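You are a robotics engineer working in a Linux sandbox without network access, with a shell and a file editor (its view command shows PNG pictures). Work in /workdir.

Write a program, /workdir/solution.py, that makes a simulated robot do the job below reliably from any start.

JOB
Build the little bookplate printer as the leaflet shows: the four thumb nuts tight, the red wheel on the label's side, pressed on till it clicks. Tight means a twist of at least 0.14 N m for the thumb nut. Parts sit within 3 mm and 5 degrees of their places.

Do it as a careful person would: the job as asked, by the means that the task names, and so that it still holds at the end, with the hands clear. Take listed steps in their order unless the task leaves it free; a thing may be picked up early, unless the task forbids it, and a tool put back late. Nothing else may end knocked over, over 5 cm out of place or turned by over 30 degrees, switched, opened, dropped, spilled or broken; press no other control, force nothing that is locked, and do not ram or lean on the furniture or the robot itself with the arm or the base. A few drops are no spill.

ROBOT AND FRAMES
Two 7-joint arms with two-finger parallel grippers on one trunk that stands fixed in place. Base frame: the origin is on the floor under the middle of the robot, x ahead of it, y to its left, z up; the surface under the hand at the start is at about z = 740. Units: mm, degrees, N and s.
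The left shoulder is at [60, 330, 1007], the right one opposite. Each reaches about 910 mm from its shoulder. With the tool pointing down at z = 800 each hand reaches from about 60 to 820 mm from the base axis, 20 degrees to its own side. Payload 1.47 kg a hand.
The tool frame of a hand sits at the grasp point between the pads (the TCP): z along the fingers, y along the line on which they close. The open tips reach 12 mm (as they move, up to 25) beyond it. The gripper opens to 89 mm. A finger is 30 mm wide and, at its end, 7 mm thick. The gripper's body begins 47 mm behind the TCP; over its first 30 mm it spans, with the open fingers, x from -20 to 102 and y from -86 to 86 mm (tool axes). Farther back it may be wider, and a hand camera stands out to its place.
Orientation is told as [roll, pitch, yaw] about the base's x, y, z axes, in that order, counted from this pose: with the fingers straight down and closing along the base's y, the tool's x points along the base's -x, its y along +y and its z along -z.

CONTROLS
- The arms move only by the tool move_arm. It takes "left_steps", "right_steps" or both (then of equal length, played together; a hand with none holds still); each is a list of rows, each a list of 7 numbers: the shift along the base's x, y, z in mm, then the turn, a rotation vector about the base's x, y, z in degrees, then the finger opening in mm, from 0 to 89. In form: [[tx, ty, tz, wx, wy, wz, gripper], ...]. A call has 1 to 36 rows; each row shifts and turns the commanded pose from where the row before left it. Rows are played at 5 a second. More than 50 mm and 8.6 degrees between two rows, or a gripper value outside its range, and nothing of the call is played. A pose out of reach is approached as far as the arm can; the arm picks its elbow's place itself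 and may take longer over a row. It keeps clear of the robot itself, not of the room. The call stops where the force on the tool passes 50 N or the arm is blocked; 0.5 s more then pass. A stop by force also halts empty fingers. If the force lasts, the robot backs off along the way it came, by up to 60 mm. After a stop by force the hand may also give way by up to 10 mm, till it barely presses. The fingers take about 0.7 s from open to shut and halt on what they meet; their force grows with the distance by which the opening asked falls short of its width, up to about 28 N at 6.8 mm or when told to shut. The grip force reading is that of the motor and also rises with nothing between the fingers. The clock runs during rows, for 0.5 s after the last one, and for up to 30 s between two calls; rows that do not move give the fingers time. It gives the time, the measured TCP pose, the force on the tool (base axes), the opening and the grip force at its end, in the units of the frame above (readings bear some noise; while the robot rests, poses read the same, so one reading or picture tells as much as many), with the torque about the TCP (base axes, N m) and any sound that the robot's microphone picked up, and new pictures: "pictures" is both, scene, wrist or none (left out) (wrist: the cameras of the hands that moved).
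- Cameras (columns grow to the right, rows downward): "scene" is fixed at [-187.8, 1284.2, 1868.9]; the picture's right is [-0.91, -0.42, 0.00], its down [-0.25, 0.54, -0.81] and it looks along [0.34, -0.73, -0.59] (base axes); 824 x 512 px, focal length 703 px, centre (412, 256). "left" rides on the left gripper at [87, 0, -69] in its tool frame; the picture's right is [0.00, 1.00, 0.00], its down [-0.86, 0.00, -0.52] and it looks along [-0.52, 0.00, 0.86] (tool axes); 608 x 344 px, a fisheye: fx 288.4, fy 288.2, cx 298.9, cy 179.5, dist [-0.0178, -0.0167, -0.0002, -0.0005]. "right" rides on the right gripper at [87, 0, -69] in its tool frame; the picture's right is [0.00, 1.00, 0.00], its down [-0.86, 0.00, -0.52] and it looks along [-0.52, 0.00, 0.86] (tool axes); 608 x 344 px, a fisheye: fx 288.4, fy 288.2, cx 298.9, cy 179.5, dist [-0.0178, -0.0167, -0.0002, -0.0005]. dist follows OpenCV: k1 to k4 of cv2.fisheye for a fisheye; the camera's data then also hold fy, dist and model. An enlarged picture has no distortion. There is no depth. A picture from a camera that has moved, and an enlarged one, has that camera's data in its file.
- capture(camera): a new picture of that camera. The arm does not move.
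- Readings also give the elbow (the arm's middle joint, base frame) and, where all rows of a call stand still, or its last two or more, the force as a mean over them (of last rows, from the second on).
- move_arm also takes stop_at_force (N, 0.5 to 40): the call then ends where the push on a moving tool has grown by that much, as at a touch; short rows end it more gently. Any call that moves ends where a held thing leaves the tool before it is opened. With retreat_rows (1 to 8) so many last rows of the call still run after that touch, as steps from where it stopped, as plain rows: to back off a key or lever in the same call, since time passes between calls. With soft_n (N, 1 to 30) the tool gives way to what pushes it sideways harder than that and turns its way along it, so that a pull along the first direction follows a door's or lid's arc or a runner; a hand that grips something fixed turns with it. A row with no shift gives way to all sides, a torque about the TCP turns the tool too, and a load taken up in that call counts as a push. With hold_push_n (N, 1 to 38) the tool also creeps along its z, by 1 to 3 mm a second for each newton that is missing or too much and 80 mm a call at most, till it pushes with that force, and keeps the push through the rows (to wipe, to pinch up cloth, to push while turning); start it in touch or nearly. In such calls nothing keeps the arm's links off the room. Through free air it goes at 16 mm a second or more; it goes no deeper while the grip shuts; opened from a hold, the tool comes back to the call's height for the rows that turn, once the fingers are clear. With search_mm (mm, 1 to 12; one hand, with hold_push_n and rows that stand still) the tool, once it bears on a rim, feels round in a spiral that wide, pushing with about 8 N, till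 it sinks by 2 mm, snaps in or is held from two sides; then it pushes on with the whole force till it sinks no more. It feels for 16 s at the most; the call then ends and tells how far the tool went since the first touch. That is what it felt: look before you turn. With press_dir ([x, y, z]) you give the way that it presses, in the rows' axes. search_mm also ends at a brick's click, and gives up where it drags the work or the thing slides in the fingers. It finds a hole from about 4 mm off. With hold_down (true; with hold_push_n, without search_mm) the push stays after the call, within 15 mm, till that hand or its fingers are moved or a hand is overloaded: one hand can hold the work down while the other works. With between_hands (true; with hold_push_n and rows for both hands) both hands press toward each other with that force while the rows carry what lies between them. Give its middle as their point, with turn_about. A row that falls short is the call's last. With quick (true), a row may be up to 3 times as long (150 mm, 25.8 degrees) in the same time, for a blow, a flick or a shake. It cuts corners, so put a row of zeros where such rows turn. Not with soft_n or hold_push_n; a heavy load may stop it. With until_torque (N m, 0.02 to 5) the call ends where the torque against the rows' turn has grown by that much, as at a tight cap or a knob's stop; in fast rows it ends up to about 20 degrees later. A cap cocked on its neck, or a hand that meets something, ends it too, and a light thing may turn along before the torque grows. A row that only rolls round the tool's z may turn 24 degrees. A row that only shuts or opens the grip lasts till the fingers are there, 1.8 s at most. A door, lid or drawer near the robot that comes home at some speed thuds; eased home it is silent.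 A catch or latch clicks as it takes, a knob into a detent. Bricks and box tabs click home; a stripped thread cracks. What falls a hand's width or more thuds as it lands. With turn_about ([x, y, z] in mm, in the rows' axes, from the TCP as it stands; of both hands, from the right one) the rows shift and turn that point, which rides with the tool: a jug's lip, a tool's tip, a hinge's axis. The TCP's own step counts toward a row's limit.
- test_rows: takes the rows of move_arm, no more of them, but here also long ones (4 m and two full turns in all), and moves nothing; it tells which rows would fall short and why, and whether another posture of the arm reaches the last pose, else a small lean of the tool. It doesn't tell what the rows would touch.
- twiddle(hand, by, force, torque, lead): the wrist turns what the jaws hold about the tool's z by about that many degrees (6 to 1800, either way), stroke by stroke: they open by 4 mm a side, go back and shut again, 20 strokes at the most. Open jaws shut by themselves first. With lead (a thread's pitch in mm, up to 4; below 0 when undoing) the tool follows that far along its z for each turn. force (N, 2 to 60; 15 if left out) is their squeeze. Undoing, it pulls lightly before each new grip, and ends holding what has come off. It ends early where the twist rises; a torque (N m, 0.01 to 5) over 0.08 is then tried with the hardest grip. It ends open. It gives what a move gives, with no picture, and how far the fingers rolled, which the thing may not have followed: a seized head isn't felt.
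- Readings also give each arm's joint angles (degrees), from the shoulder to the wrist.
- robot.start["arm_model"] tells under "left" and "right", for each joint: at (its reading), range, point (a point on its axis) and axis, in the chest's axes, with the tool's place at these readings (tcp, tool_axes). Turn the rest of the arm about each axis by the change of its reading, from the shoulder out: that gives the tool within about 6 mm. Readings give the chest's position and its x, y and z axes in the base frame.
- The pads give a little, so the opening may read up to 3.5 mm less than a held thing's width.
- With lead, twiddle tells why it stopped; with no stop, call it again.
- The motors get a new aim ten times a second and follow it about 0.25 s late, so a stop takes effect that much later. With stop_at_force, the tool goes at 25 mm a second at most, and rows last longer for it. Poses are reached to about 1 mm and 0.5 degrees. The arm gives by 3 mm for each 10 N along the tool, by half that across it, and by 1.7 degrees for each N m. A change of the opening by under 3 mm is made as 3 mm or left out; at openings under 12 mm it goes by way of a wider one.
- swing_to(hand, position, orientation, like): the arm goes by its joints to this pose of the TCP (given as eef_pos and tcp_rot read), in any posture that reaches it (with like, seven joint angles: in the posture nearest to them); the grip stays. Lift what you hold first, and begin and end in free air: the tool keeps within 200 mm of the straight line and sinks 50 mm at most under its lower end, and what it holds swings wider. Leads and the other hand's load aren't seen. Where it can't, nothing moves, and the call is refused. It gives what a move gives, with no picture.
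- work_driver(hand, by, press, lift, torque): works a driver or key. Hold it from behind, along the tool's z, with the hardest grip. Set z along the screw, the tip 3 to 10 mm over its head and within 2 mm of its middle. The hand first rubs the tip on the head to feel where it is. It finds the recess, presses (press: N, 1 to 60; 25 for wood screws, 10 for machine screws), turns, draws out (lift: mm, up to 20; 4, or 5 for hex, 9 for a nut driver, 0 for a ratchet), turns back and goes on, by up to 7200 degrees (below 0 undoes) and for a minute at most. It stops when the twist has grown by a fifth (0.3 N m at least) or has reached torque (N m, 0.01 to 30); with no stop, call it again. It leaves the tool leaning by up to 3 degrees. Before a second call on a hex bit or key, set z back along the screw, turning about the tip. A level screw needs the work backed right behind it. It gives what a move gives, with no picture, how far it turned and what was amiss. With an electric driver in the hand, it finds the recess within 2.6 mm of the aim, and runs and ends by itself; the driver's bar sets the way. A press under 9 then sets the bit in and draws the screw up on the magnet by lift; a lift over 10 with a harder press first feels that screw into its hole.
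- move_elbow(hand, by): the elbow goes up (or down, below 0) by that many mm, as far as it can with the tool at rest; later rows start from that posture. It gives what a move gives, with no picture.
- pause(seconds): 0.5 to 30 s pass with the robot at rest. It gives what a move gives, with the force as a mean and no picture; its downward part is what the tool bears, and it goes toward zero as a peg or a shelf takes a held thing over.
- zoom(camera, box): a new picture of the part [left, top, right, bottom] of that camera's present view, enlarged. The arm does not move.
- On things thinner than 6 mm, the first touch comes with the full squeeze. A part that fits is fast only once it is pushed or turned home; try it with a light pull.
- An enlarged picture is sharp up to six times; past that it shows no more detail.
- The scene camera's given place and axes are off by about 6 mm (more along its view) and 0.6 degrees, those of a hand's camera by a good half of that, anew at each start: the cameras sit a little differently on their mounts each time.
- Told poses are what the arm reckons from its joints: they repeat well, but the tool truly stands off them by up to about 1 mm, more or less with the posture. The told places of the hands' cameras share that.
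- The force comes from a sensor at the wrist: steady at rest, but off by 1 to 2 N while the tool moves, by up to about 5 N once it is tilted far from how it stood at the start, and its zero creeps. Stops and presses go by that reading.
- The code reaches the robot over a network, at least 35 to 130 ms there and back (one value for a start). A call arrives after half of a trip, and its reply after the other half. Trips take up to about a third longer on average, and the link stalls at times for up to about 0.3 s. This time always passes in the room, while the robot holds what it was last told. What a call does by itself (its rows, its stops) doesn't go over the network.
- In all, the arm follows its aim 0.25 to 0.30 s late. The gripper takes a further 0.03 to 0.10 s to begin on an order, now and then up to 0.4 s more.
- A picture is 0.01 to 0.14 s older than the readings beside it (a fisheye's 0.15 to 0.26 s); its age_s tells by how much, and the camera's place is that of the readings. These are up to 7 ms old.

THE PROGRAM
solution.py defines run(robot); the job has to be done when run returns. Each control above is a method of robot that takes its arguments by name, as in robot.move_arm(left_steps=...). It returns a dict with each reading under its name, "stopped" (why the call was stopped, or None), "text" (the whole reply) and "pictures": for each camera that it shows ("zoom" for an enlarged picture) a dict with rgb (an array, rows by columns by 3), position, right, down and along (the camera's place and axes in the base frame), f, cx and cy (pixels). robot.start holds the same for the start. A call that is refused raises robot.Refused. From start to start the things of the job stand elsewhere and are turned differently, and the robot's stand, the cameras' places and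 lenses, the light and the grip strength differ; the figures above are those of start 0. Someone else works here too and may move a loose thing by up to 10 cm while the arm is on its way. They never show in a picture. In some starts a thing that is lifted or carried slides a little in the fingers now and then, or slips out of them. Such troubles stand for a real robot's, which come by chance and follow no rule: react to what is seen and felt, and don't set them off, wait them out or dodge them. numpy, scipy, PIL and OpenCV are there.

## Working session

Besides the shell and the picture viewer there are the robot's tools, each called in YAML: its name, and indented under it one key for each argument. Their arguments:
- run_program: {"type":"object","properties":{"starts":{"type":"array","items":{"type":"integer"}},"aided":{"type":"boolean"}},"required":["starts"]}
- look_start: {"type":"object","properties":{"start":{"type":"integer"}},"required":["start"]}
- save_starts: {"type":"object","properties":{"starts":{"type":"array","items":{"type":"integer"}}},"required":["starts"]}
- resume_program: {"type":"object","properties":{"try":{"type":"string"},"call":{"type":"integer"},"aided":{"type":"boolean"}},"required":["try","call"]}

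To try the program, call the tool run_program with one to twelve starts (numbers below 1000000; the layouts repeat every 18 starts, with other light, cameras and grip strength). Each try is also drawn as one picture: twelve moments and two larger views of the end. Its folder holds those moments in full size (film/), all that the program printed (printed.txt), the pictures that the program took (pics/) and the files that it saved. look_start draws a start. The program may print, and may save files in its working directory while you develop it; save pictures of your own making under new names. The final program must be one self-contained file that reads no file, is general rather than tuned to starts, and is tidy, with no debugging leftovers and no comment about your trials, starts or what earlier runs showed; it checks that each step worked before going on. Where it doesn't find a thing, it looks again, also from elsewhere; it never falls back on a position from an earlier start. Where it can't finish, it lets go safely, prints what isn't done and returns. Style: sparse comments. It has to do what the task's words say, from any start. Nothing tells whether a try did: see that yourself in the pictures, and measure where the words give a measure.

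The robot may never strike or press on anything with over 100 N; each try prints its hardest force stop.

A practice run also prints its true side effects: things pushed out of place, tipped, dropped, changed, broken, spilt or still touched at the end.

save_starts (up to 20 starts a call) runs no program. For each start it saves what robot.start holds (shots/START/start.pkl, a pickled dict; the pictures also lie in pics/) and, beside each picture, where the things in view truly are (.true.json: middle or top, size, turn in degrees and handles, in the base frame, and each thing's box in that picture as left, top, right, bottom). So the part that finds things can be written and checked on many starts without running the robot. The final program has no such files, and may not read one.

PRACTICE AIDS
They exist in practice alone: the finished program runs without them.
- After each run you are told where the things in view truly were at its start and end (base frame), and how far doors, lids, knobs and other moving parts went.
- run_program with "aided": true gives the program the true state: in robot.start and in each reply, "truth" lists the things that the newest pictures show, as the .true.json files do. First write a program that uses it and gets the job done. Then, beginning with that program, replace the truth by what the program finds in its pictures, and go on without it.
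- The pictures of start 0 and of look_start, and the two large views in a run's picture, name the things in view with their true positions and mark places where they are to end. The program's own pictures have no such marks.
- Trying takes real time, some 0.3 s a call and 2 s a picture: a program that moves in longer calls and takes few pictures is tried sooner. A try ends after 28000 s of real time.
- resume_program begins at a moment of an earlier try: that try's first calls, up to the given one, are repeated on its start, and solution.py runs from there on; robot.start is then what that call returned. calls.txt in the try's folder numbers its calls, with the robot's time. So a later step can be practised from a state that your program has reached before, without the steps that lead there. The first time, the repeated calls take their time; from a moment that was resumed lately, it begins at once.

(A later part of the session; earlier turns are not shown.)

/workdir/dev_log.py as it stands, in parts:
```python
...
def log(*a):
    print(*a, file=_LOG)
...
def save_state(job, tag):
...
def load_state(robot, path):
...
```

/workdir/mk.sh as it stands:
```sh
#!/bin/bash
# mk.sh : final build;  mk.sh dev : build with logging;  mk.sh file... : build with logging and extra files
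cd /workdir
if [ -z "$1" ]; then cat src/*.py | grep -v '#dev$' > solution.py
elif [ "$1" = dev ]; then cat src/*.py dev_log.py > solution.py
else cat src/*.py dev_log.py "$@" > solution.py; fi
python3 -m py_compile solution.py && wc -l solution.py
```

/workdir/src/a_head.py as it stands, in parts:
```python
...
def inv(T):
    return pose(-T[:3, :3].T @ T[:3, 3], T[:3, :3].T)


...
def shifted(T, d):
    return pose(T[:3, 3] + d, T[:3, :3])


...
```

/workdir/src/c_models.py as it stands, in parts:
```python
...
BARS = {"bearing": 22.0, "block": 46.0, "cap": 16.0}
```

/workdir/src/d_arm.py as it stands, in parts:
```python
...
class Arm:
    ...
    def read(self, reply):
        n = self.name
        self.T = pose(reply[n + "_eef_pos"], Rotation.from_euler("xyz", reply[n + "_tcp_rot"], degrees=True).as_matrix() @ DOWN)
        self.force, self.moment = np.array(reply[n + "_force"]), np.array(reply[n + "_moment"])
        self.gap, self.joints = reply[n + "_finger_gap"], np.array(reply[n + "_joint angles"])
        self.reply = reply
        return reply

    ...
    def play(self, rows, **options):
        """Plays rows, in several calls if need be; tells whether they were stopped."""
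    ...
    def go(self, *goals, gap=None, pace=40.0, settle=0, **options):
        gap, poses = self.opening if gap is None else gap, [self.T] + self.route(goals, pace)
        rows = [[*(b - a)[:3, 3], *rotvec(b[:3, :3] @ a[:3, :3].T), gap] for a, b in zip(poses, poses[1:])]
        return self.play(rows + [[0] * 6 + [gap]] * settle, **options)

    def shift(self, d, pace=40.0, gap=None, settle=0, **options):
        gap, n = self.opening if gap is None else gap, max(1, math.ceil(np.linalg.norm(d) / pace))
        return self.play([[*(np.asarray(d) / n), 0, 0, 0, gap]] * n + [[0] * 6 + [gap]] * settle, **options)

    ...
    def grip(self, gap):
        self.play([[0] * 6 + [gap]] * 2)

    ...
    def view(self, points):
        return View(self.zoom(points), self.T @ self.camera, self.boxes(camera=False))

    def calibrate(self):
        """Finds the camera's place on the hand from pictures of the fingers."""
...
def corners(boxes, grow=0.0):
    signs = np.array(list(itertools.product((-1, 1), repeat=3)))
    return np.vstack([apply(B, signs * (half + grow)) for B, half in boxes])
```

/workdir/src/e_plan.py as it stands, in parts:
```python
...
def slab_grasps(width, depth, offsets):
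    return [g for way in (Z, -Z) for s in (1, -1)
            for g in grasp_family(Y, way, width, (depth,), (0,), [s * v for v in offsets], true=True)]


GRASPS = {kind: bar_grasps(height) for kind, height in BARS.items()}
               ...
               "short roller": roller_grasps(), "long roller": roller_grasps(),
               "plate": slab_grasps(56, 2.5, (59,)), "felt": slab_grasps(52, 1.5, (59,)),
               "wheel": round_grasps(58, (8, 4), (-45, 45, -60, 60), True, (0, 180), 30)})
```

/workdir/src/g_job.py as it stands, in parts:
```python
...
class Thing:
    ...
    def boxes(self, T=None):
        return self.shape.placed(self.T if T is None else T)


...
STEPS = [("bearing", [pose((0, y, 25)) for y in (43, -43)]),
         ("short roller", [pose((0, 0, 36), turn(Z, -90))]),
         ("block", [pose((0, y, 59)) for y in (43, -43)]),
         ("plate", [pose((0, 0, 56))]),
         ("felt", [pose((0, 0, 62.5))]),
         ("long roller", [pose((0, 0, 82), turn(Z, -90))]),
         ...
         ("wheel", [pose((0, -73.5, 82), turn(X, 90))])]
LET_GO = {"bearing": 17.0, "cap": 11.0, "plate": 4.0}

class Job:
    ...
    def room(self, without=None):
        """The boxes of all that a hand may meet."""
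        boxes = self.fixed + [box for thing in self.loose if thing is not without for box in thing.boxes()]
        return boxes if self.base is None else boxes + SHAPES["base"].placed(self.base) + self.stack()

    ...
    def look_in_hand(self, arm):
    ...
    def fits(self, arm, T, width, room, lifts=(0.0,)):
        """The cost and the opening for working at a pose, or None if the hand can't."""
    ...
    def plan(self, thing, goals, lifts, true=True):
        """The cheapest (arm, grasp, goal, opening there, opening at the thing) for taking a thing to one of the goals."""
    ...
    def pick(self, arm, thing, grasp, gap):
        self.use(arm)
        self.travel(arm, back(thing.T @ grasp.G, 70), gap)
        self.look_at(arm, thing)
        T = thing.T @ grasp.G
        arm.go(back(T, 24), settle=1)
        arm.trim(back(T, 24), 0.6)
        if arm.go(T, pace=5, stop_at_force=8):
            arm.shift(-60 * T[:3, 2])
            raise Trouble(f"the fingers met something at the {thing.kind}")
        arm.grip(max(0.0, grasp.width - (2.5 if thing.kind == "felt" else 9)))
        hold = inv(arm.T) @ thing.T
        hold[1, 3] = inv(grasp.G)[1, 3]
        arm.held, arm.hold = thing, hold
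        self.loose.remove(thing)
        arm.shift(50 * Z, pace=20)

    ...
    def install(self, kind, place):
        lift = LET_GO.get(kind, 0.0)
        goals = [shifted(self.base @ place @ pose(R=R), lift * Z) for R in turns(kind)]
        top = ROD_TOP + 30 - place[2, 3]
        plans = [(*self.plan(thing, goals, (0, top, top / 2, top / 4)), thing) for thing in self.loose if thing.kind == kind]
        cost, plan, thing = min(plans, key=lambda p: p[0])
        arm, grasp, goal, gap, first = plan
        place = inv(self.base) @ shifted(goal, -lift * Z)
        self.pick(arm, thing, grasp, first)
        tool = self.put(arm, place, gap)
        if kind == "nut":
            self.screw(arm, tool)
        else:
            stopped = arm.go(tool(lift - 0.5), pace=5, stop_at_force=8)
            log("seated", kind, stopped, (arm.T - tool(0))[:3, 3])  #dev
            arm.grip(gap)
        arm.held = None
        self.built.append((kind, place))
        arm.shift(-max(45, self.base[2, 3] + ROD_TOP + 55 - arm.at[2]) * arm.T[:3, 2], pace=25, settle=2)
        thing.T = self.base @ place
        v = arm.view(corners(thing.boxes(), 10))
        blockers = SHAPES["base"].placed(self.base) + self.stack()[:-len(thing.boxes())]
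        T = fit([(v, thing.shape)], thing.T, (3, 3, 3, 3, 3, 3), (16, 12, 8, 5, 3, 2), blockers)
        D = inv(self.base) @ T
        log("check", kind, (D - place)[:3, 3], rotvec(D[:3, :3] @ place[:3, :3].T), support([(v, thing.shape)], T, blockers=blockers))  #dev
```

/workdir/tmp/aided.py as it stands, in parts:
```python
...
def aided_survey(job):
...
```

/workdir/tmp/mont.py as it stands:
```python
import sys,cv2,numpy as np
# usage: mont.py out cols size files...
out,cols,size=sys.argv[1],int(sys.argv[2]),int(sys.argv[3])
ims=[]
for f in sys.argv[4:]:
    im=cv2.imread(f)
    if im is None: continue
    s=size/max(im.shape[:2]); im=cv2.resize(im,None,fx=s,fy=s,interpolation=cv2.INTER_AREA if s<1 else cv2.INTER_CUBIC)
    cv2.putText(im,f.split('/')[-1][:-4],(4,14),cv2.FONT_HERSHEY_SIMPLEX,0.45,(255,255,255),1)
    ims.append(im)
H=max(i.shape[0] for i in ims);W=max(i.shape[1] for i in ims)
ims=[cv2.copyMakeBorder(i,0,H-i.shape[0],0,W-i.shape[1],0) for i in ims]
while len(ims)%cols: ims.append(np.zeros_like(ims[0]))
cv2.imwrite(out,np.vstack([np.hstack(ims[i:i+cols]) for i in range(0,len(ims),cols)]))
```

```bash
cd /workdir && tail -12 runs/013_start1/log.txt | cut -c1-320; cat runs/013_start1/calls.txt | cut -c1-200 | tail -8
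```

```text
travel left [575.  285.  877.2] lift 0 0 spare 0.0
    17.7 l [574.4 286.1 877.1] yaw 189.9 [-0.  -0.1] F [0.  0.1 0. ] M [-0.01  0.01  0.  ] gap 30.5 q [ 26  16 -23 114   8  52   9] 
  view 1 left [574.4 286.1 877.1] 30.5
look block [574.6  285.34 771.26] [-0.4   0.34 -0.74] [ 0.63  0.16 -0.03] 0.97 231
    19.2 l [574.4 284.4 830.4] yaw 190.3 [-0.7 -0.1] F [-0.2  0.3  0.1] M [-0.04 -0.04  0.  ] gap 30.5 q [ 26  20 -22 116  10  46   9] 
    20.9 l [574.6 284.8 806.3] yaw 189.9 [-0.7 -0.1] F [ 0.   0.1 -0.1] M [-0.01  0.    0.  ] gap 30.5 q [ 25  23 -20 117  11  42   8] 
    22.5 l [574.6 284.7 806.5] yaw 189.9 [-0.7 -0.1] F [-0.2 -0.2  0.2] M [0.   0.02 0.02] gap 16.0 q [ 25  23 -21 117  11  42   8] 
    23.9 l [574.5 284.6 856.9] yaw 189.8 [-0.7  0. ] F [ 0.1  0.1 -0.1] M [-0.01  0.01  0.  ] gap 6.7 q [ 26  18 -22 115   8  49  10] stopped in row 3 (left hand): the held thing left the tool; the commanded pose is now the measured one
travel left [577.97 -59.86 931.24] lift 0 0 spare 0.0
    28.2 l [578.3 -60.  931.3] yaw 90.0 [ 0.1 -0.3] F [ 0.   0.1 -0.1] M [-0.01  0.    0.  ] gap 6.7 q [ 35  38   3  68  -2  73 -52] 
  view 2 left [578.3 -60.  931.3] 6.7
in hand block [ 0.54  0.11 -0.62] [ 2.19  1.48 -0.03] 0.34 151
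8 17.7 s move_arm
9 17.8 s zoom
10 19.2 s move_arm
11 20.9 s move_arm
12 22.5 s move_arm
13 23.9 s move_arm
14 28.2 s move_arm
15 28.4 s zoom
```

run_program:
  starts: [19]
  aided: true

```text
start 19: the program ran to its end; ended at 333 s after 128 calls; force stops 0; side effects: mini mid0 is still touched; picture: runs/014_start19/film.png
truly, at the start (base frame, mm): printer base middle [535.0, -60.0, 805.0], turned -90.0 degrees; lower bearing middle [585.0, 125.0, 760.0], turned -90.0 degrees; lower bearing middle [375.0, 49.0, 760.0], turned 177.0 degrees; side block middle [575.0, 285.0, 772.0], turned -170.0 degrees; side block middle [460.0, 91.0, 772.0], turned 0.0 degrees; bearing cap middle [371.0, 360.0, 757.0], turned 113.0 degrees; bearing cap middle [466.0, 204.0, 757.0], turned -50.0 degrees; short roller middle [550.0, -300.0, 767.0], turned -90.0 degrees; long roller middle [537.0, -225.0, 767.0], turned -90.0 degrees; bed plate middle [395.0, -320.0, 761.0], turned -90.0 degrees; felt pad middle [388.0, -60.0, 759.0], turned -90.0 degrees; thumb nut middle [593.0, 210.0, 755.0], turned 132.0 degrees; thumb nut middle [494.0, 341.0, 755.0], turned -135.0 degrees; thumb nut middle [428.0, 326.0, 755.0], turned 41.0 degrees; thumb nut middle [532.0, 202.0, 755.0], turned 116.0 degrees; hand wheel middle [565.0, -457.0, 763.0], turned 32.0 degrees
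truly, at the end (base frame, mm): printer base middle [535.0, -61.0, 805.0], turned -90.0 degrees; lower bearing middle [585.0, 125.0, 760.0], turned -90.0 degrees; lower bearing middle [375.0, 49.0, 760.0], turned 177.0 degrees; side block middle [578.0, -63.0, 896.0], turned 90.0 degrees; side block middle [460.0, 91.0, 772.0], turned 0.0 degrees; bearing cap middle [371.0, 360.0, 757.0], turned 112.0 degrees; bearing cap middle [466.0, 204.0, 757.0], turned -51.0 degrees; short roller middle [550.0, -300.0, 767.0], turned -90.0 degrees; long roller middle [538.0, -225.0, 767.0], turned -90.0 degrees; bed plate middle [395.0, -320.0, 761.0], turned -90.0 degrees; felt pad middle [388.0, -60.0, 759.0], turned -90.0 degrees; thumb nut middle [593.0, 210.0, 755.0], turned 132.0 degrees; thumb nut middle [494.0, 341.0, 755.0], turned -135.0 degrees; thumb nut middle [428.0, 326.0, 755.0], turned 41.0 degrees; thumb nut middle [532.0, 202.0, 755.0], turned 116.0 degrees; hand wheel middle [565.0, -457.0, 763.0], turned 32.0 degrees
```

```bash
cd /workdir && R=$(ls -d runs/014*); grep  'TRY\|^base' $R/log.txt | cut -c1-190 ; grep -B1 'TRY search' $R/log.txt | grep '^    ' | sed 's/.*q \[[^]]*\]//' | cut -c1-260 | head -12
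```

```text
base [534.92 -59.48 748.39] [  0.13   0.   -89.91] 0.90 531 tops (0.6175279170274734, 24)
TRY search2 (0, -1) [ 0.87 -0.98] True bottom at 97.7 -> 17.2 [ 0.77 -0.08] [ 0.2  0.3 -1.4] 10.899999999999999
TRY search2 (1.5, 0) [1.14 0.31] True bottom at 97.1 -> 16.8 [ 0.64 -0.89] [-0.3 -0.9 -1.7] 14.5
TRY search2 (-1.5, 0) [-0.65  0.25] True bottom at 97.7 -> 17.7 [-0.25  0.65] [ 0.8 -3.1  0.1] 12.700000000000003
TRY search2 (0, 2.2) [0.25 1.02] True bottom at 97.7 -> 16.6 [-0.75 -0.78] [-0.7  1.7 -1.7] 20.099999999999994
TRY search2 (-1, -1) [-0.4  -0.81] True bottom at 96.6 -> 16.7 [0.9  0.89] [ 0.9 -0.1 -1.2] 9.200000000000003
TRY search2 (1.2, -1) [ 0.74 -0.86] True bottom at 97.8 -> 17.1 [ 0.54 -0.26] [ 0.   0.  -1.4] 12.599999999999994
TRY search4 (0, -1) [ 0.79 -0.67] True bottom at 97.5 -> 17.3 [ 0.69 -0.77] [ 0.1 -0.3 -1.1] 12.700000000000017
TRY search4 (1.5, 0) [ 1.64 -0.81] True bottom at 97.5 -> 16.9 [ 0.34 -0.41] [ 0.1  0.2 -1.4] 12.099999999999994
TRY search4 (-1.5, 0) [-2.32 -1.04] True bottom at 111.6 -> 97.5 [ 1.88 -0.84] [0.  0.8 0.2] 8.5
TRY search4 (0, 2.2) [0.82 1.83] True bottom at 111.5 -> 97.5 [1.82 0.83] [-0.4 -0.3  1. ] 3.8999999999999773
TRY search4 (-1, -1) [-0.36 -0.96] True bottom at 97.7 -> 17.3 [ 1.34 -1.16] [-0.2  0.1 -1.5] 15.599999999999994
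TRY search4 (1.2, -1) [ 0.77 -1.2 ] True bottom at 97.7 -> 17.1 [ 0.37 -1.4 ] [-0.3 -0.6 -1.3] 13.200000000000017
TRY star (0, -1) [ 0.42 -1.24] True bottom at 97.8 -> 67.0 [ 1.12 -0.94] [ 0.   2.8 -0.4] 7.100000000000023
TRY star (1.5, 0) [ 1.53 -0.97] True bottom at 97.8 -> 73.9 [ 1.23 -1.37] [-2.4  2.2 -0.9] 7.0
TRY star (-1.5, 0) [-0.59 -0.48] True bottom at 97.0 -> 75.0 [-0.19 -1.28] [ 1.6  1.3 -1.5] 7.099999999999966
TRY star (0, 2.2) [0.47 2.27] True bottom at 111.5 -> 97.6 [0.67 0.47] [ 1.1 -2.1  1.5] 7.100000000000023
TRY star (-1, -1) [-0.06 -1.42] True bottom at 97.6 -> 87.4 [-0.46 -1.32] [ 0.7  2.1 -1.7] 7.0
TRY star (1.2, -1) [ 1.75 -2.42] True bottom at 111.7 -> 97.7 [ 1.15 -1.62] [-0.7  2.9  0.1] 7.099999999999966
 the left tool went since the first touch: [-0.1, 0.9, -80.4]
 the left tool went since the first touch: [-0.8, -1.1, -80.4]
 
 the left tool went since the first touch: [-1.1, -1.9, -81.1]
 the left tool went since the first touch: [1.4, 1.7, -79.5]
 the left tool went since the first touch: [-0.6, 0.5, -80.4]
 the left tool went since the first touch: [-0.3, -0.1, -80.1]
 the left tool went since the first touch: [-1.0, 0.4, -80.4]
 the left tool went since the first touch: [2.6, -0.2, 0.0] | stopped in row 2 (left hand): it sank and bears again, or is held from two sides; the commanded pose is now the measured one
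 the left tool went since the first touch: [0.9, -1.2, -14.0] | stopped in row 2 (left hand): it sank and bears again, or is held from two sides; the commanded pose is now the measured one
 the left tool went since the first touch: [1.6, -0.1, -80.3]
 the left tool went since the first touch: [-0.5, -0.2, -80.7]
```

```bash
cd /workdir && grep -n ' 186\.[0-9] s' runs/009_start1/calls.txt; python3 - <<'E'
s=open('src/e_plan.py').read()
s=s.replace('"felt": slab_grasps(52, 1.5, (59,))','"felt": slab_grasps(52, 5.0, (59,))')
open('src/e_plan.py','w').write(s)
s=open('src/g_job.py').read()
s=s.replace('"plate": 4.0}','"plate": 4.0, "felt": 4.0}')
s=s.replace('(2.5 if thing.kind == "felt" else 9)','9')
s=s.replace('''            log("seated", kind''','''            if stopped and kind in BARS and (arm.T - tool(lift))[2, 3] > 2:
                arm.play([[0] * 6 + [arm.opening]] * 2, hold_push_n=6, search_mm=2)
            log("seated", kind''')
open('src/g_job.py','w').write(s)
E
cat > tmp/exp4.py <<'E'
def screw(self, arm, tool):
    stopped = arm.go(tool(-0.5), pace=4, stop_at_force=4)
    log("touch", stopped, (arm.T - tool(0))[:3, 3])
    for k in range(6):
        r = arm.read(self.robot.twiddle(hand=arm.name, by=1080, force=15, torque=0.25, lead=1.5))
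        log("twiddled", (arm.T - tool(0))[:3, 3], r["text"].split("\n")[-1][:400], {k: v for k, v in r.items() if not k.startswith(("left", "right", "chest", "text", "pict"))})
        arm.view(corners(arm.held.boxes(arm.T @ arm.hold), 20))
        if r["stopped"]: break
    arm.opening = arm.gap
    arm.grip(40)
Job.screw = screw
def run(robot):
    job = load_state(robot, "/workdir/runs/009_start1/state_plate0.pkl")
    job.built = [(k, shifted(p, [0, 0, 1 if k == "plate" else 2])) for k, p in job.built]
    for kind, places in STEPS[4:8]:
        for k, place in enumerate(places[:2]):
            log("=====", kind, k)
            job.install(kind, place)
            save_state(job, kind.replace(" ", "_") + str(k))
E
./mk.sh tmp/exp4.py
```

```text
116:116 186.0 s move_arm
117:117 186.1 s zoom
894 solution.py
```

resume_program:
  try: "009_start1"
  call: 117

```text
start 1: the program crashed; ended at 206 s after 9 calls; force stops 0; side effects: none; picture: runs/015_start1/film.png
truly, at the start (base frame, mm): printer base middle [535.0, -60.0, 805.0], turned -90.0 degrees; lower bearing middle [585.0, 125.0, 760.0], turned -90.0 degrees; lower bearing middle [375.0, 49.0, 760.0], turned 177.0 degrees; side block middle [575.0, 285.0, 772.0], turned -170.0 degrees; side block middle [460.0, 91.0, 772.0], turned 0.0 degrees; bearing cap middle [371.0, 360.0, 757.0], turned 113.0 degrees; bearing cap middle [466.0, 204.0, 757.0], turned -50.0 degrees; short roller middle [550.0, -300.0, 767.0], turned -90.0 degrees; long roller middle [537.0, -225.0, 767.0], turned -90.0 degrees; bed plate middle [395.0, -320.0, 761.0], turned -90.0 degrees; felt pad middle [388.0, -60.0, 759.0], turned -90.0 degrees; thumb nut middle [593.0, 210.0, 755.0], turned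 132.0 degrees; thumb nut middle [494.0, 341.0, 755.0], turned -135.0 degrees; thumb nut middle [428.0, 326.0, 755.0], turned 41.0 degrees; thumb nut middle [532.0, 202.0, 755.0], turned 116.0 degrees; hand wheel middle [565.0, -457.0, 763.0], turned 32.0 degrees
truly, at the end (base frame, mm): printer base middle [535.0, -60.0, 805.0], turned -90.0 degrees; lower bearing middle [492.0, -60.0, 774.0], turned -90.0 degrees; lower bearing middle [578.0, -61.0, 774.0], turned 90.0 degrees; side block middle [579.0, -60.0, 808.0], turned 90.0 degrees; side block middle [493.0, -60.0, 808.0], turned -90.0 degrees; bearing cap middle [371.0, 360.0, 757.0], turned 112.0 degrees; bearing cap middle [466.0, 204.0, 757.0], turned -51.0 degrees; short roller middle [536.0, -60.0, 785.0], turned -90.0 degrees; long roller middle [538.0, -225.0, 767.0], turned -90.0 degrees; bed plate middle [535.0, -59.0, 805.0], turned -90.0 degrees; felt pad middle [471.0, -63.0, 803.0], turned 8.0 degrees; thumb nut middle [593.0, 210.0, 755.0], turned 132.0 degrees; thumb nut middle [494.0, 341.0, 755.0], turned -135.0 degrees; thumb nut middle [428.0, 326.0, 755.0], turned 41.0 degrees; thumb nut middle [532.0, 202.0, 755.0], turned 116.0 degrees; hand wheel middle [565.0, -457.0, 763.0], turned 32.0 degrees
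Traceback (most recent call last):
  File "solution.py", line 893, in run
    job.install(kind, place)
    ~~~~~~~~~~~^^^^^^^^^^^^^
  File "solution.py", line 805, in install
    tool = self.put(arm, place, gap)
  File "solution.py", line 789, in put
    self.travel(arm, tool(over))
    ~~~~~~~~~~~^^^^^^^^^^^^^^^^^
  File "solution.py", line 695, in travel
    raise Trouble("the way is blocked")
<run_path>.Trouble: the way is blocked
```

```bash
cd /workdir && R=$(ls -d runs/015*); grep -v '^    ' $R/log.txt | grep -v '^  view\|^travel' | cut -c1-420
```

```text
===== felt 0
plan felt [388. -60. 759.] 7.7 ('left', array([59.  ,  0.  , 17.27]), array([ 0.,  0., -1.]), (66, 66))
look felt [387.68 -59.91 758.63] [-0.32  0.09 -0.37] [ 0.22  0.09 -0.  ] 0.85 145
```

```bash
cd /workdir && tail -7 runs/015_start1/log.txt | cut -c1-300; ls runs/015_start1/film; python3 tmp/mont.py tmp/a.png 3 640 $(ls runs/015_start1/film/*.png | tail -8 | head -6)
```

```text
look felt [387.68 -59.91 758.63] [-0.32  0.09 -0.37] [ 0.22  0.09 -0.  ] 0.85 145
    199.6 l [ 387.3 -119.4  799.7] yaw 90.0 [-0.2 -0.5] F [-0.2  0.2  0. ] M [-0.03 -0.02  0.  ] gap 65.5 q [ 25  33  33 106 -24  48 -20] 
    201.3 l [ 388.  -119.4  775.7] yaw 90.0 [ 0.2 -0.2] F [-0.1  0.1 -0.1] M [-0.02 -0.02  0.  ] gap 65.5 q [ 26  36  31 106 -26  45 -19] 
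    202.6 l [ 388.2 -119.3  775.8] yaw 90.0 [ 0.2 -0.2] F [0.  0.1 0. ] M [-0.01  0.    0.  ] gap 52.1 q [ 26  36  31 106 -26  45 -19] 
    203.9 l [ 388.1 -118.7  826.7] yaw 90.0 [ 0.2 -0.2] F [-0.1  0.3 -0.2] M [-0.03 -0.02 -0.01] gap 52.1 q [ 24  31  34 106 -22  51 -22] 
travel left [ 534.87 -119.65  892.81] lift 30 0 spare 0.0
    206.3 l [ 535.2 -119.1  899.7] yaw 90.0 [ 0.2 -0.2] F [-0.1 -0.2 -0.1] M [ 0.03 -0.01 -0.01] gap 42.8 q [ 24  44  30  69 -22  72 -36] stopped in row 8 (left hand): the held thing left the tool; the commanded pose is now the measured one
00_0s.png
01_11s.png
02_35s.png
03_48s.png
04_68s.png
05_80s.png
06_105s.png
07_120s.png
08_144s.png
09_161s.png
10_192s.png
11_206s.png
```

View /workdir/tmp/a.png

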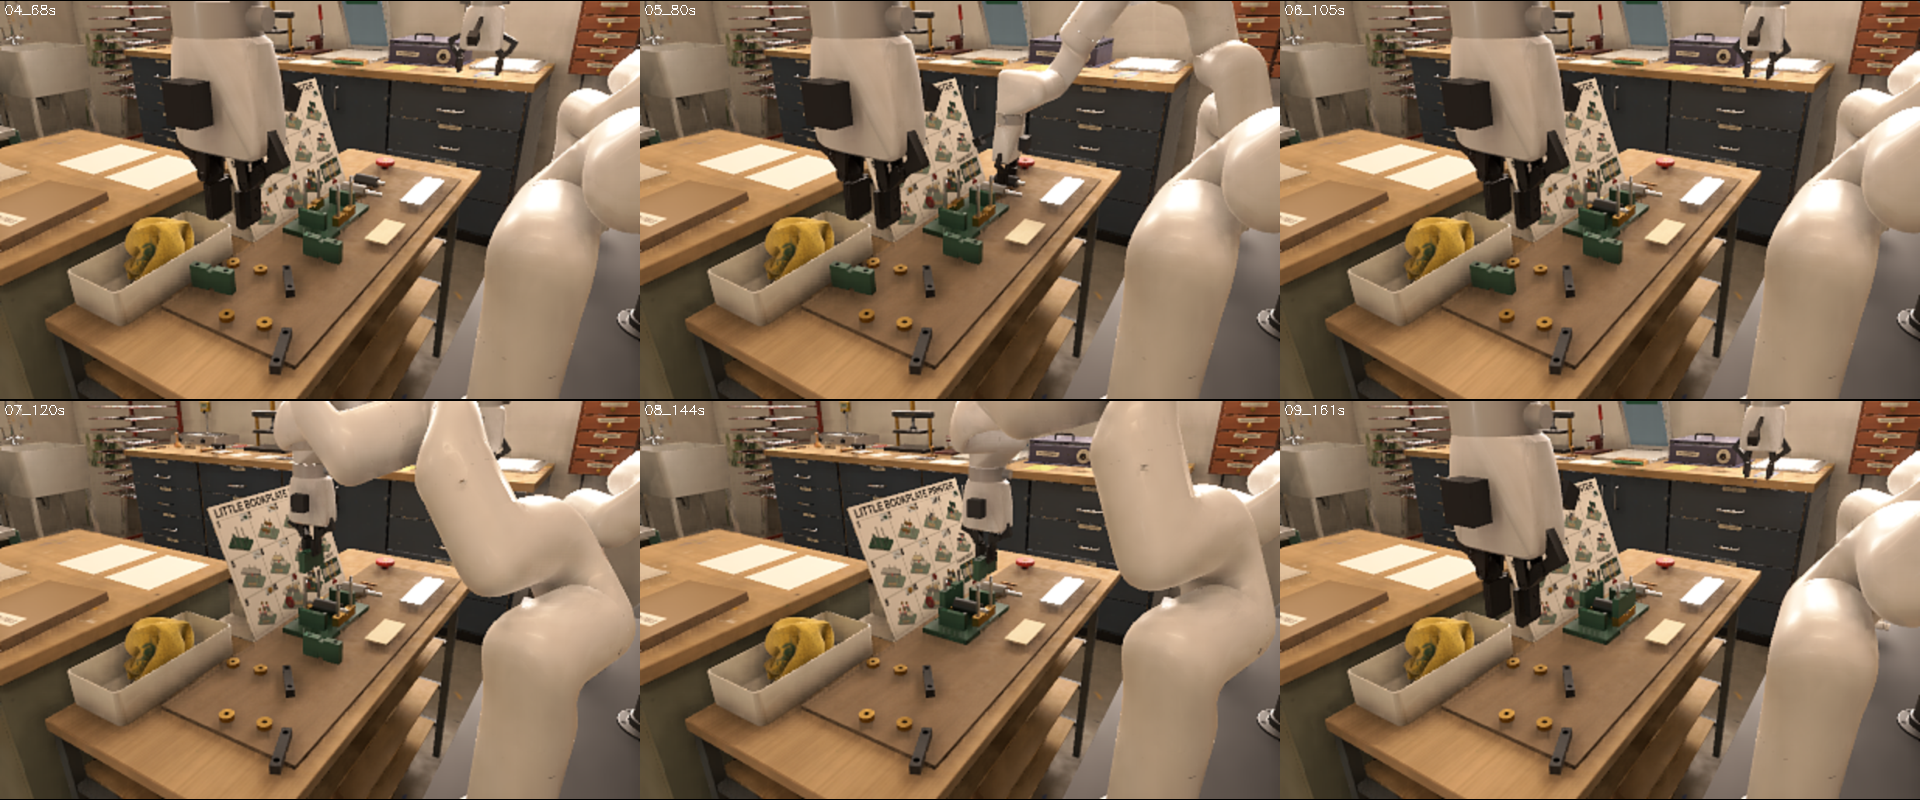

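```bash
cd /workdir && cat > tmp/exp5.py <<'E'
def run(robot):
    job = Job(robot)
    aided_survey(job)
    arm = job.arms[1]; arm.calibrate()
    for kind in ("felt", "plate"):
      thing = [t for t in job.loose if t.kind == kind][0]
      home = thing.T.copy()
      for k in range(2):
        cost, (a, grasp, goal, gap, first) = job.plan(thing, [home], (0, 50)) if 0 else (0, (arm, [g for g in GRASPS[kind] if job.fits(arm, thing.T @ g.G, g.width, job.room(thing))][k], 0, 0, 0))
        gap = grasp.width + 14
        job.pick(arm, thing, grasp, gap)
        try:
            job.look_in_hand(arm)
            for d in ([0, 0, 60], [0, -60, 0], [0, 60, 0], [40, 0, 0], [-40, 0, 0], [0, 0, -60]):
                arm.shift(d)
            job.look_in_hand(arm)
        except Trouble as e:
            log("LOST", e); arm.held = None; break
        arm.go(home @ inv(arm.hold), pace=10, stop_at_force=6); arm.grip(gap); arm.held = None
        job.loose.append(thing); arm.shift(60 * Z)
E
./mk.sh tmp/aided.py tmp/exp5.py
```

```text
919 solution.py
```

run_program:
  starts: [21,37]
  aided: true

```text
start 21: the program crashed; ended at 57 s after 45 calls; force stops 0; side effects: none; picture: runs/016_start21/film.png
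truly, at the start (base frame, mm): printer base middle [485.0, -10.0, 805.0], turned -90.0 degrees; lower bearing middle [335.0, 155.0, 760.0], turned -176.0 degrees; lower bearing middle [410.0, 418.0, 760.0], turned 160.0 degrees; side block middle [511.0, 371.0, 772.0], turned 16.0 degrees; side block middle [296.0, 247.0, 772.0], turned 94.0 degrees; bearing cap middle [413.0, 272.0, 757.0], turned -49.0 degrees; bearing cap middle [546.0, 255.0, 757.0], turned 80.0 degrees; short roller middle [500.0, -250.0, 767.0], turned -90.0 degrees; long roller middle [487.0, -175.0, 767.0], turned -90.0 degrees; bed plate middle [345.0, -270.0, 761.0], turned -90.0 degrees; felt pad middle [338.0, -10.0, 759.0], turned -90.0 degrees; thumb nut middle [406.0, 340.0, 755.0], turned -13.0 degrees; thumb nut middle [481.0, 221.0, 755.0], turned 127.0 degrees; thumb nut middle [303.0, 399.0, 755.0], turned 27.0 degrees; thumb nut middle [356.0, 113.0, 755.0], turned 38.0 degrees; hand wheel middle [505.0, -375.0, 763.0], turned -112.0 degrees
truly, at the end (base frame, mm): printer base middle [485.0, -10.0, 805.0], turned -90.0 degrees; lower bearing middle [335.0, 155.0, 760.0], turned -176.0 degrees; lower bearing middle [410.0, 418.0, 760.0], turned 160.0 degrees; side block middle [511.0, 371.0, 772.0], turned 16.0 degrees; side block middle [296.0, 247.0, 772.0], turned 94.0 degrees; bearing cap middle [413.0, 272.0, 757.0], turned -49.0 degrees; bearing cap middle [546.0, 255.0, 757.0], turned 80.0 degrees; short roller middle [500.0, -250.0, 767.0], turned -90.0 degrees; long roller middle [487.0, -175.0, 767.0], turned -90.0 degrees; bed plate middle [345.0, -270.0, 761.0], turned -90.0 degrees; felt pad middle [337.0, -11.0, 759.0], turned -91.0 degrees; thumb nut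 middle [406.0, 340.0, 755.0], turned -13.0 degrees; thumb nut middle [481.0, 221.0, 755.0], turned 127.0 degrees; thumb nut middle [303.0, 399.0, 755.0], turned 27.0 degrees; thumb nut middle [356.0, 113.0, 755.0], turned 38.0 degrees; hand wheel middle [505.0, -375.0, 763.0], turned -112.0 degrees
Traceback (most recent call last):
  File "solution.py", line 908, in run
    cost, (a, grasp, goal, gap, first) = job.plan(thing, [home], (0, 50)) if 0 else (0, (arm, [g for g in GRASPS[kind] if job.fits(arm, thing.T @ g.G, g.width, job.room(thing))][k], 0, 0, 0))
                                                                                              ~~~~~~~~~~~~~~~~~~~~~~~~~~~~~~~~~~~~~~~~~~~~~~~~~~~~~~~~~~~~~~~~~~~~~~~~~~~~~~~~~~~^^^
IndexError: list index out of range

start 37: the program ran to its end; ended at 106 s after 82 calls; force stops 0; side effects: none; picture: runs/016_start37/film.png
truly, at the start (base frame, mm): printer base middle [535.0, -60.0, 805.0], turned -90.0 degrees; lower bearing middle [585.0, 125.0, 760.0], turned -90.0 degrees; lower bearing middle [375.0, 49.0, 760.0], turned 177.0 degrees; side block middle [575.0, 285.0, 772.0], turned -170.0 degrees; side block middle [460.0, 91.0, 772.0], turned 0.0 degrees; bearing cap middle [371.0, 360.0, 757.0], turned 113.0 degrees; bearing cap middle [466.0, 204.0, 757.0], turned -50.0 degrees; short roller middle [550.0, -300.0, 767.0], turned -90.0 degrees; long roller middle [537.0, -225.0, 767.0], turned -90.0 degrees; bed plate middle [395.0, -320.0, 761.0], turned -90.0 degrees; felt pad middle [388.0, -60.0, 759.0], turned -90.0 degrees; thumb nut middle [593.0, 210.0, 755.0], turned 132.0 degrees; thumb nut middle [494.0, 341.0, 755.0], turned -135.0 degrees; thumb nut middle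 [428.0, 326.0, 755.0], turned 41.0 degrees; thumb nut middle [532.0, 202.0, 755.0], turned 116.0 degrees; hand wheel middle [565.0, -457.0, 763.0], turned 32.0 degrees
truly, at the end (base frame, mm): printer base middle [535.0, -60.0, 805.0], turned -90.0 degrees; lower bearing middle [585.0, 125.0, 760.0], turned -90.0 degrees; lower bearing middle [375.0, 49.0, 760.0], turned 177.0 degrees; side block middle [575.0, 285.0, 772.0], turned -170.0 degrees; side block middle [460.0, 91.0, 772.0], turned 0.0 degrees; bearing cap middle [371.0, 360.0, 757.0], turned 113.0 degrees; bearing cap middle [466.0, 204.0, 757.0], turned -50.0 degrees; short roller middle [550.0, -300.0, 767.0], turned -90.0 degrees; long roller middle [537.0, -225.0, 767.0], turned -90.0 degrees; bed plate middle [394.0, -323.0, 761.0], turned -90.0 degrees; felt pad middle [388.0, -60.0, 759.0], turned -90.0 degrees; thumb nut middle [593.0, 210.0, 755.0], turned 132.0 degrees; thumb nut middle [494.0, 341.0, 755.0], turned -135.0 degrees; thumb nut middle [428.0, 326.0, 755.0], turned 41.0 degrees; thumb nut middle [532.0, 202.0, 755.0], turned 116.0 degrees; hand wheel middle [565.0, -457.0, 763.0], turned 32.0 degrees
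```

```bash
cd /workdir && for R in runs/016*; do grep 'in hand\|LOST\|^look\|left the tool' $R/log.txt | cut -c1-150; done
```

```text
look felt [338.35 -11.42 759.12] [ 0.35 -1.42  0.12] [-0.13 -0.28  0.3 ] 0.88 145
in hand felt [-0.32  0.13 -0.61] [ 0.3  -0.11 -0.16] 0.90 103
in hand felt [-0.09  0.02  0.01] [ 0.25 -0.01 -0.01] 0.88 103
look felt [337.58  -8.52 758.68] [-0.78  2.91 -0.44] [ 0.45  0.18 -0.51] 1.00 103
in hand felt [ 0.42  0.32 -0.34] [-0.08 -0.06  0.23] 1.00 87
in hand felt [-0.03  0.01 -0.  ] [ 0.05 -0.01 -0.  ] 1.00 87
look felt [388.09 -61.45 758.94] [ 0.09 -1.45 -0.06] [-0.19  0.06 -0.03] 0.98 145
in hand felt [-0.7   0.19 -0.85] [ 0.63  0.1  -0.2 ] 0.97 131
in hand felt [ 0.04  0.01 -0.05] [-0.09  0.03  0.02] 0.95 131
look felt [387.21 -57.55 758.73] [-0.88  3.9  -0.21] [ 0.41 -0.03 -0.34] 1.00 99
in hand felt [ 1.03  0.29 -0.35] [-0.28 -0.09  0.45] 1.00 83
in hand felt [-0.06 -0.01  0.04] [-0.01  0.04  0.03] 1.00 83
look plate [ 395.07 -321.2   759.8 ] [ 0.07 -1.2  -1.2 ] [-1.04  0.18 -0.07] 0.99 212
in hand plate [ 0.16  0.04 -0.22] [-0.43  0.64 -0.14] 0.94 135
in hand plate [ 0.06 -0.04  0.1 ] [-0.27  0.08 -0.01] 0.95 138
look plate [ 395.25 -315.79  758.47] [ 0.17  5.42 -1.33] [ 0.67 -0.09  0.12] 1.00 134
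in hand plate [ 0.43  0.36 -0.42] [-0.06 -0.93  0.07] 0.97 96
in hand plate [ 0.   -0.02  0.24] [-0.01 -0.2  -0.05] 0.96 96
```

```bash
cd /workdir && python3 - <<'E'
s=open('tmp/exp4.py').read()
s=s[:s.index("def run")]+'''def run(robot):
    job = Job(robot)
    aided_survey(job)
    for a in job.arms: a.calibrate()
    for kind, places in STEPS[:8]:
        for k, place in enumerate(places[:2]):
            log("=====", kind, k)
            job.install(kind, place)
            save_state(job, kind.replace(" ", "_") + str(k))
'''
open('tmp/exp4.py','w').write(s)
E
./mk.sh tmp/aided.py tmp/exp4.py
```

```text
919 solution.py
```

run_program:
  starts: [37]
  aided: true

```text
start 37: the program ran to its end; ended at 679 s after 229 calls; force stops 0; side effects: none; picture: runs/017_start37/film.png
truly, at the start (base frame, mm): printer base middle [535.0, -60.0, 805.0], turned -90.0 degrees; lower bearing middle [585.0, 125.0, 760.0], turned -90.0 degrees; lower bearing middle [375.0, 49.0, 760.0], turned 177.0 degrees; side block middle [575.0, 285.0, 772.0], turned -170.0 degrees; side block middle [460.0, 91.0, 772.0], turned 0.0 degrees; bearing cap middle [371.0, 360.0, 757.0], turned 113.0 degrees; bearing cap middle [466.0, 204.0, 757.0], turned -50.0 degrees; short roller middle [550.0, -300.0, 767.0], turned -90.0 degrees; long roller middle [537.0, -225.0, 767.0], turned -90.0 degrees; bed plate middle [395.0, -320.0, 761.0], turned -90.0 degrees; felt pad middle [388.0, -60.0, 759.0], turned -90.0 degrees; thumb nut middle [593.0, 210.0, 755.0], turned 132.0 degrees; thumb nut middle [494.0, 341.0, 755.0], turned -135.0 degrees; thumb nut middle [428.0, 326.0, 755.0], turned 41.0 degrees; thumb nut middle [532.0, 202.0, 755.0], turned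 116.0 degrees; hand wheel middle [565.0, -457.0, 763.0], turned 32.0 degrees
truly, at the end (base frame, mm): printer base middle [535.0, -60.0, 805.0], turned -90.0 degrees; lower bearing middle [492.0, -61.0, 774.0], turned -90.0 degrees; lower bearing middle [578.0, -61.0, 774.0], turned 90.0 degrees; side block middle [579.0, -61.0, 808.0], turned 90.0 degrees; side block middle [492.0, -60.0, 808.0], turned -90.0 degrees; bearing cap middle [492.0, -61.0, 839.0], turned 90.0 degrees; bearing cap middle [578.0, -61.0, 839.0], turned -90.0 degrees; short roller middle [535.0, -61.0, 784.0], turned -90.0 degrees; long roller middle [523.0, -61.0, 830.0], turned -90.0 degrees; bed plate middle [535.0, -60.0, 805.0], turned -90.0 degrees; felt pad middle [535.0, -60.0, 811.0], turned -90.0 degrees; thumb nut middle [593.0, 210.0, 755.0], turned 132.0 degrees; thumb nut middle [578.0, -30.0, 854.0], turned 179.0 degrees; thumb nut middle [578.0, -90.0, 854.0], turned -53.0 degrees; thumb nut middle [532.0, 202.0, 755.0], turned 116.0 degrees; hand wheel middle [565.0, -457.0, 763.0], turned 32.0 degrees
```

```bash
cd /workdir && R=$(ls -d runs/017*); grep  '^seated\|^check\|^touch\|^twid\|^STATE nut\|^STATE cap1' $R/log.txt | cut -c1-520
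```

```text
seated bearing True [-1.54  1.36  2.52]
check bearing [-1.15 -0.95 -3.83] [-0.82  0.58 -0.01] (0.8311392435660729, 169)
seated bearing True [-0.52  1.93  3.08]
check bearing [-0.58 -0.14 -3.49] [-0.01  0.13  0.04] (0.7980245297763779, 171)
seated short roller False [-0.3  -0.24  1.37]
check short roller [ 0.8  -1.47 -1.06] [ 1.08 -0.    0.14] (0.8951358191574676, 158)
seated block False [0.64 0.02 0.21]
check block [ 0.12  0.83 -0.5 ] [ 0.05  0.6  -0.12] (0.9274487558020849, 219)
seated block True [-0.44 -0.27 -0.77]
check block [-0.8  -0.19 -2.81] [0.04 0.93 0.21] (0.9210530375417375, 211)
seated plate False [ 0.27 -0.15  4.17]
check plate [ 0.45  0.5  -1.96] [-0.09 -0.87  0.26] (1.0, 212)
seated felt False [-0.53  0.99  3.9 ]
check felt [ 3.93 -0.28  5.16] [-0.29 -1.28  0.67] (0.7941393823716147, 145)
seated long roller False [ 0.79 -0.12  0.85]
check long roller [0.1  0.41 0.53] [ 0.77  0.   -0.03] (0.8247916821079949, 192)
seated cap False [ 0.22  0.21 10.07]
check cap [-0.42 -0.16  0.38] [-0.45  0.47  0.4 ] (0.8442146947586929, 182)
seated cap True [0.51 1.73 7.53]
check cap [0.36 0.38 1.52] [ 0.27  0.02 -0.11] (0.9116022099447514, 181)
STATE cap1 clock 321.3 275.4
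touch True [0.66 0.43 8.91]
twiddled [ 1.06 -0.37  3.91] strokes: 7 {'stopped': None, 'clock': 405.5, 'fingers rolled': 1080.0, 'strokes': 7, 'truth': [{'name': 'printer base', 'centre': [535.0, -60.0, 805.0], 'size': [210.0, 116.0, 112.0], 'yaw': -90.0, 'tilt': 0, 'foot_top_z': [749.0, 861.0]}, {'name': 'lower bearing', 'centre': [492.0, -61.0, 774.0], 'size': [84.0, 16.0, 22.0], 'yaw': -90.0, 'tilt': 0, 'foot_top_z': [763.0, 785.0]}, {'name': 'lower bearing', 'centre': [578.0, -61.0, 774.0], 'size': [84.0, 16.0, 22.0], 'yaw': 90.0, 'tilt': 
twiddled [ 1.46 -0.07  1.21] strokes: 6 {'stopped': None, 'clock': 466.5, 'fingers rolled': 900.0, 'strokes': 6, 'truth': [{'name': 'printer base', 'centre': [535.0, -60.0, 805.0], 'size': [210.0, 116.0, 112.0], 'yaw': -90.0, 'tilt': 0, 'foot_top_z': [749.0, 861.0]}, {'name': 'lower bearing', 'centre': [492.0, -61.0, 774.0], 'size': [84.0, 16.0, 22.0], 'yaw': -90.0, 'tilt': 0, 'foot_top_z': [763.0, 785.0]}, {'name': 'lower bearing', 'centre': [578.0, -61.0, 774.0], 'size': [84.0, 16.0, 22.0], 'yaw': 90.0, 'tilt': 0
twiddled [ 1.06 -0.27  0.41] stopped: the twist at the wrist rose to the torque asked for {'stopped': 'the twist at the wrist rose to the torque asked for', 'clock': 490.9, 'fingers rolled': 139.0, 'strokes': 3, 'truth': [{'name': 'printer base', 'centre': [535.0, -60.0, 805.0], 'size': [210.0, 116.0, 112.0], 'yaw': -90.0, 'tilt': 0, 'foot_top_z': [749.0, 861.0]}, {'name': 'lower bearing', 'centre': [492.0, -61.0, 774.0], 'size': [84.0, 16.0, 22.0], 'yaw': -90.0, 'tilt': 0, 'foot_top_z': [763.0, 785.0]}, {'name': '
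check nut [-0.32 -0.14  1.07] [-0.08  0.51 -0.  ] (0.8330523662788923, 86)
STATE nut0 clock 493.4 275.4
touch True [ 0.29 -0.3   9.11]
twiddled [1.09 0.8  4.61] strokes: 7 {'stopped': None, 'clock': 580.3, 'fingers rolled': 1040.0, 'strokes': 7, 'truth': [{'name': 'printer base', 'centre': [535.0, -60.0, 805.0], 'size': [210.0, 116.0, 112.0], 'yaw': -90.0, 'tilt': 0, 'foot_top_z': [749.0, 861.0]}, {'name': 'lower bearing', 'centre': [492.0, -61.0, 774.0], 'size': [84.0, 16.0, 22.0], 'yaw': -90.0, 'tilt': 0, 'foot_top_z': [763.0, 785.0]}, {'name': 'lower bearing', 'centre': [578.0, -61.0, 774.0], 'size': [84.0, 16.0, 22.0], 'yaw': 90.0, 'tilt': 0, 
twiddled [-0.21  0.6   1.01] strokes: 6 {'stopped': None, 'clock': 641.9, 'fingers rolled': 900.0, 'strokes': 6, 'truth': [{'name': 'printer base', 'centre': [535.0, -60.0, 805.0], 'size': [210.0, 116.0, 112.0], 'yaw': -90.0, 'tilt': 0, 'foot_top_z': [749.0, 861.0]}, {'name': 'lower bearing', 'centre': [492.0, -61.0, 774.0], 'size': [84.0, 16.0, 22.0], 'yaw': -90.0, 'tilt': 0, 'foot_top_z': [763.0, 785.0]}, {'name': 'lower bearing', 'centre': [578.0, -61.0, 774.0], 'size': [84.0, 16.0, 22.0], 'yaw': 90.0, 'tilt': 0
twiddled [ 0.19  0.6  -0.99] stopped: the twist at the wrist rose to the torque asked for {'stopped': 'the twist at the wrist rose to the torque asked for', 'clock': 676.3, 'fingers rolled': 212.0, 'strokes': 4, 'truth': [{'name': 'printer base', 'centre': [535.0, -60.0, 805.0], 'size': [210.0, 116.0, 112.0], 'yaw': -90.0, 'tilt': 0, 'foot_top_z': [749.0, 861.0]}, {'name': 'lower bearing', 'centre': [492.0, -61.0, 774.0], 'size': [84.0, 16.0, 22.0], 'yaw': -90.0, 'tilt': 0, 'foot_top_z': [763.0, 785.0]}, {'name': '
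check nut [-0.87  0.1   0.21] [-0.21 -0.05 -0.  ] (0.8562603483254883, 87)
STATE nut1 clock 678.8 275.4
```

```bash
cd /workdir && R=runs/017_start37; sed -n '/===== nut 0/,$p' $R/log.txt | grep -v '^twid\|^travel\|^plan' | cut -c1-330 | grep -A12 '^touch' | sed 's/F \[.*M/M/' ; python3 - <<'E'
import re
for l in open('/workdir/runs/017_start37/log.txt'):
    if l.startswith('twid'): print(re.findall(r"'name': 'thumb nut', 'centre': \[578[^}]*", l))
E
ls $R/v/*.png | tail -16 | head -8 | xargs python3 tmp/mont.py tmp/a.png 4 450; grep -n ' 493\.[0-9] s\| 678\.[0-9] s\| 321\.[0-9] s' $R/calls.txt
```

```text
touch True [0.66 0.43 8.91]
    405.5 l [577.9 -30.5 878.6] yaw -30.5 [ 1.2 -0.2] M [ 0.05 -0.04  0.01] gap 37.3 q [   6   44   43   80  -32   68 -158] fingers rolled: 1080.0 | strokes: 7
  view 44 left [577.9 -30.5 878.6] 37.3
    466.5 l [578.3 -30.2 875.9] yaw -30.3 [ 1.1 -0.1] M [ 0.05 -0.04  0.01] gap 37.3 q [   7   43   40   80  -30   68 -159] fingers rolled: 900.0 | strokes: 6
  view 45 left [578.3 -30.2 875.9] 37.3
    490.9 l [577.9 -30.4 875.1] yaw 21.1 [ 0.4 -1.2] M [ 0.07 -0.04  0.01] gap 36.5 q [  13   40   31   81  -23   65 -111] fingers rolled: 139.0 | strokes: 3 | stopped: the twist at the wrist rose to the torque asked for
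  view 46 left [577.9 -30.4 875.1] 36.5
    492.0 l [577.9 -30.4 875.1] yaw 21.1 [ 0.4 -1.2] M [ 0.07 -0.04  0.01] gap 40.5 q [  13   40   31   81  -23   65 -111] 
    493.4 l [576.8 -30.9 920.5] yaw 21.1 [ 0.4 -1.2] M [ 0.06 -0.03  0.01] gap 40.5 q [  13   38   32   77  -21   70 -112] 
  view 47 left [576.8 -30.9 920.5] 40.5
check nut [-0.32 -0.14  1.07] [-0.08  0.51 -0.  ] (0.8330523662788923, 86)
STATE nut0 clock 493.4 275.4
===== nut 1
--
touch True [ 0.29 -0.3   9.11]
    580.3 l [578.7 -89.8 878.6] yaw -35.5 [ 0.7 -0.6] M [ 0.07 -0.1   0.03] gap 37.3 q [  17   50   39   66  -31   72 -162] fingers rolled: 1040.0 | strokes: 7
  view 51 left [578.7 -89.8 878.6] 37.3
    641.9 l [577.4 -90.  875. ] yaw -35.9 [ 0.9 -0.4] M [ 0.02 -0.08  0.01] gap 37.3 q [  18   50   37   66  -30   72 -162] fingers rolled: 900.0 | strokes: 6
  view 52 left [577.4 -90.  875. ] 37.3
    676.3 l [577.8 -90.  873. ] yaw 149.2 [-0.6  0.4] M [0.06 0.   0.02] gap 37.3 q [36 45  6 68 -5 67 11] fingers rolled: 212.0 | strokes: 4 | stopped: the twist at the wrist rose to the torque asked for
  view 53 left [577.8 -90.  873. ] 37.3
    677.4 l [577.8 -90.  873. ] yaw 149.2 [-0.6  0.4] M [ 0.06 -0.02  0.02] gap 40.0 q [36 45  6 68 -5 67 11] 
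    678.8 l [577.3 -90.6 918.2] yaw 149.2 [-0.6  0.4] M [ 0.07 -0.06  0.01] gap 40.0 q [36 43  6 63 -5 74 11] 
  view 54 left [577.3 -90.6 918.2] 40.0
check nut [-0.87  0.1   0.21] [-0.21 -0.05 -0.  ] (0.8562603483254883, 87)
STATE nut1 clock 678.8 275.4
["'name': 'thumb nut', 'centre': [578.0, -30.0, 857.0], 'size': [26.0, 26.0, 13.0], 'yaw': 172.0, 'tilt': 0, 'foot_top_z': [851.0, 864.0]"]
["'name': 'thumb nut', 'centre': [578.0, -30.0, 854.0], 'size': [26.0, 26.0, 13.0], 'yaw': -7.0, 'tilt': 0, 'foot_top_z': [848.0, 861.0]"]
["'name': 'thumb nut', 'centre': [578.0, -30.0, 854.0], 'size': [26.0, 26.0, 13.0], 'yaw': 179.0, 'tilt': 0, 'foot_top_z': [847.0, 860.0]"]
["'name': 'thumb nut', 'centre': [578.0, -30.0, 854.0], 'size': [26.0, 26.0, 13.0], 'yaw': 179.0, 'tilt': 0, 'foot_top_z': [847.0, 860.0]", "'name': 'thumb nut', 'centre': [578.0, -90.0, 857.0], 'size': [26.0, 26.0, 13.0], 'yaw': -13.0, 'tilt': 0, 'foot_top_z': [851.0, 864.0]"]
["'name': 'thumb nut', 'centre': [578.0, -30.0, 854.0], 'size': [26.0, 26.0, 13.0], 'yaw': 179.0, 'tilt': 0, 'foot_top_z': [847.0, 860.0]", "'name': 'thumb nut', 'centre': [578.0, -90.0, 854.0], 'size': [26.0, 26.0, 13.0], 'yaw': 167.0, 'tilt': 0, 'foot_top_z': [848.0, 861.0]"]
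["'name': 'thumb nut', 'centre': [578.0, -30.0, 854.0], 'size': [26.0, 26.0, 13.0], 'yaw': 179.0, 'tilt': 0, 'foot_top_z': [847.0, 860.0]", "'name': 'thumb nut', 'centre': [578.0, -90.0, 854.0], 'size': [26.0, 26.0, 13.0], 'yaw': -53.0, 'tilt': 0, 'foot_top_z': [847.0, 860.0]"]
185:185 321.3 s move_arm
186:186 321.4 s zoom
205:205 493.4 s move_arm
206:206 493.5 s zoom
228:228 678.8 s move_arm
229:229 678.9 s zoom
```

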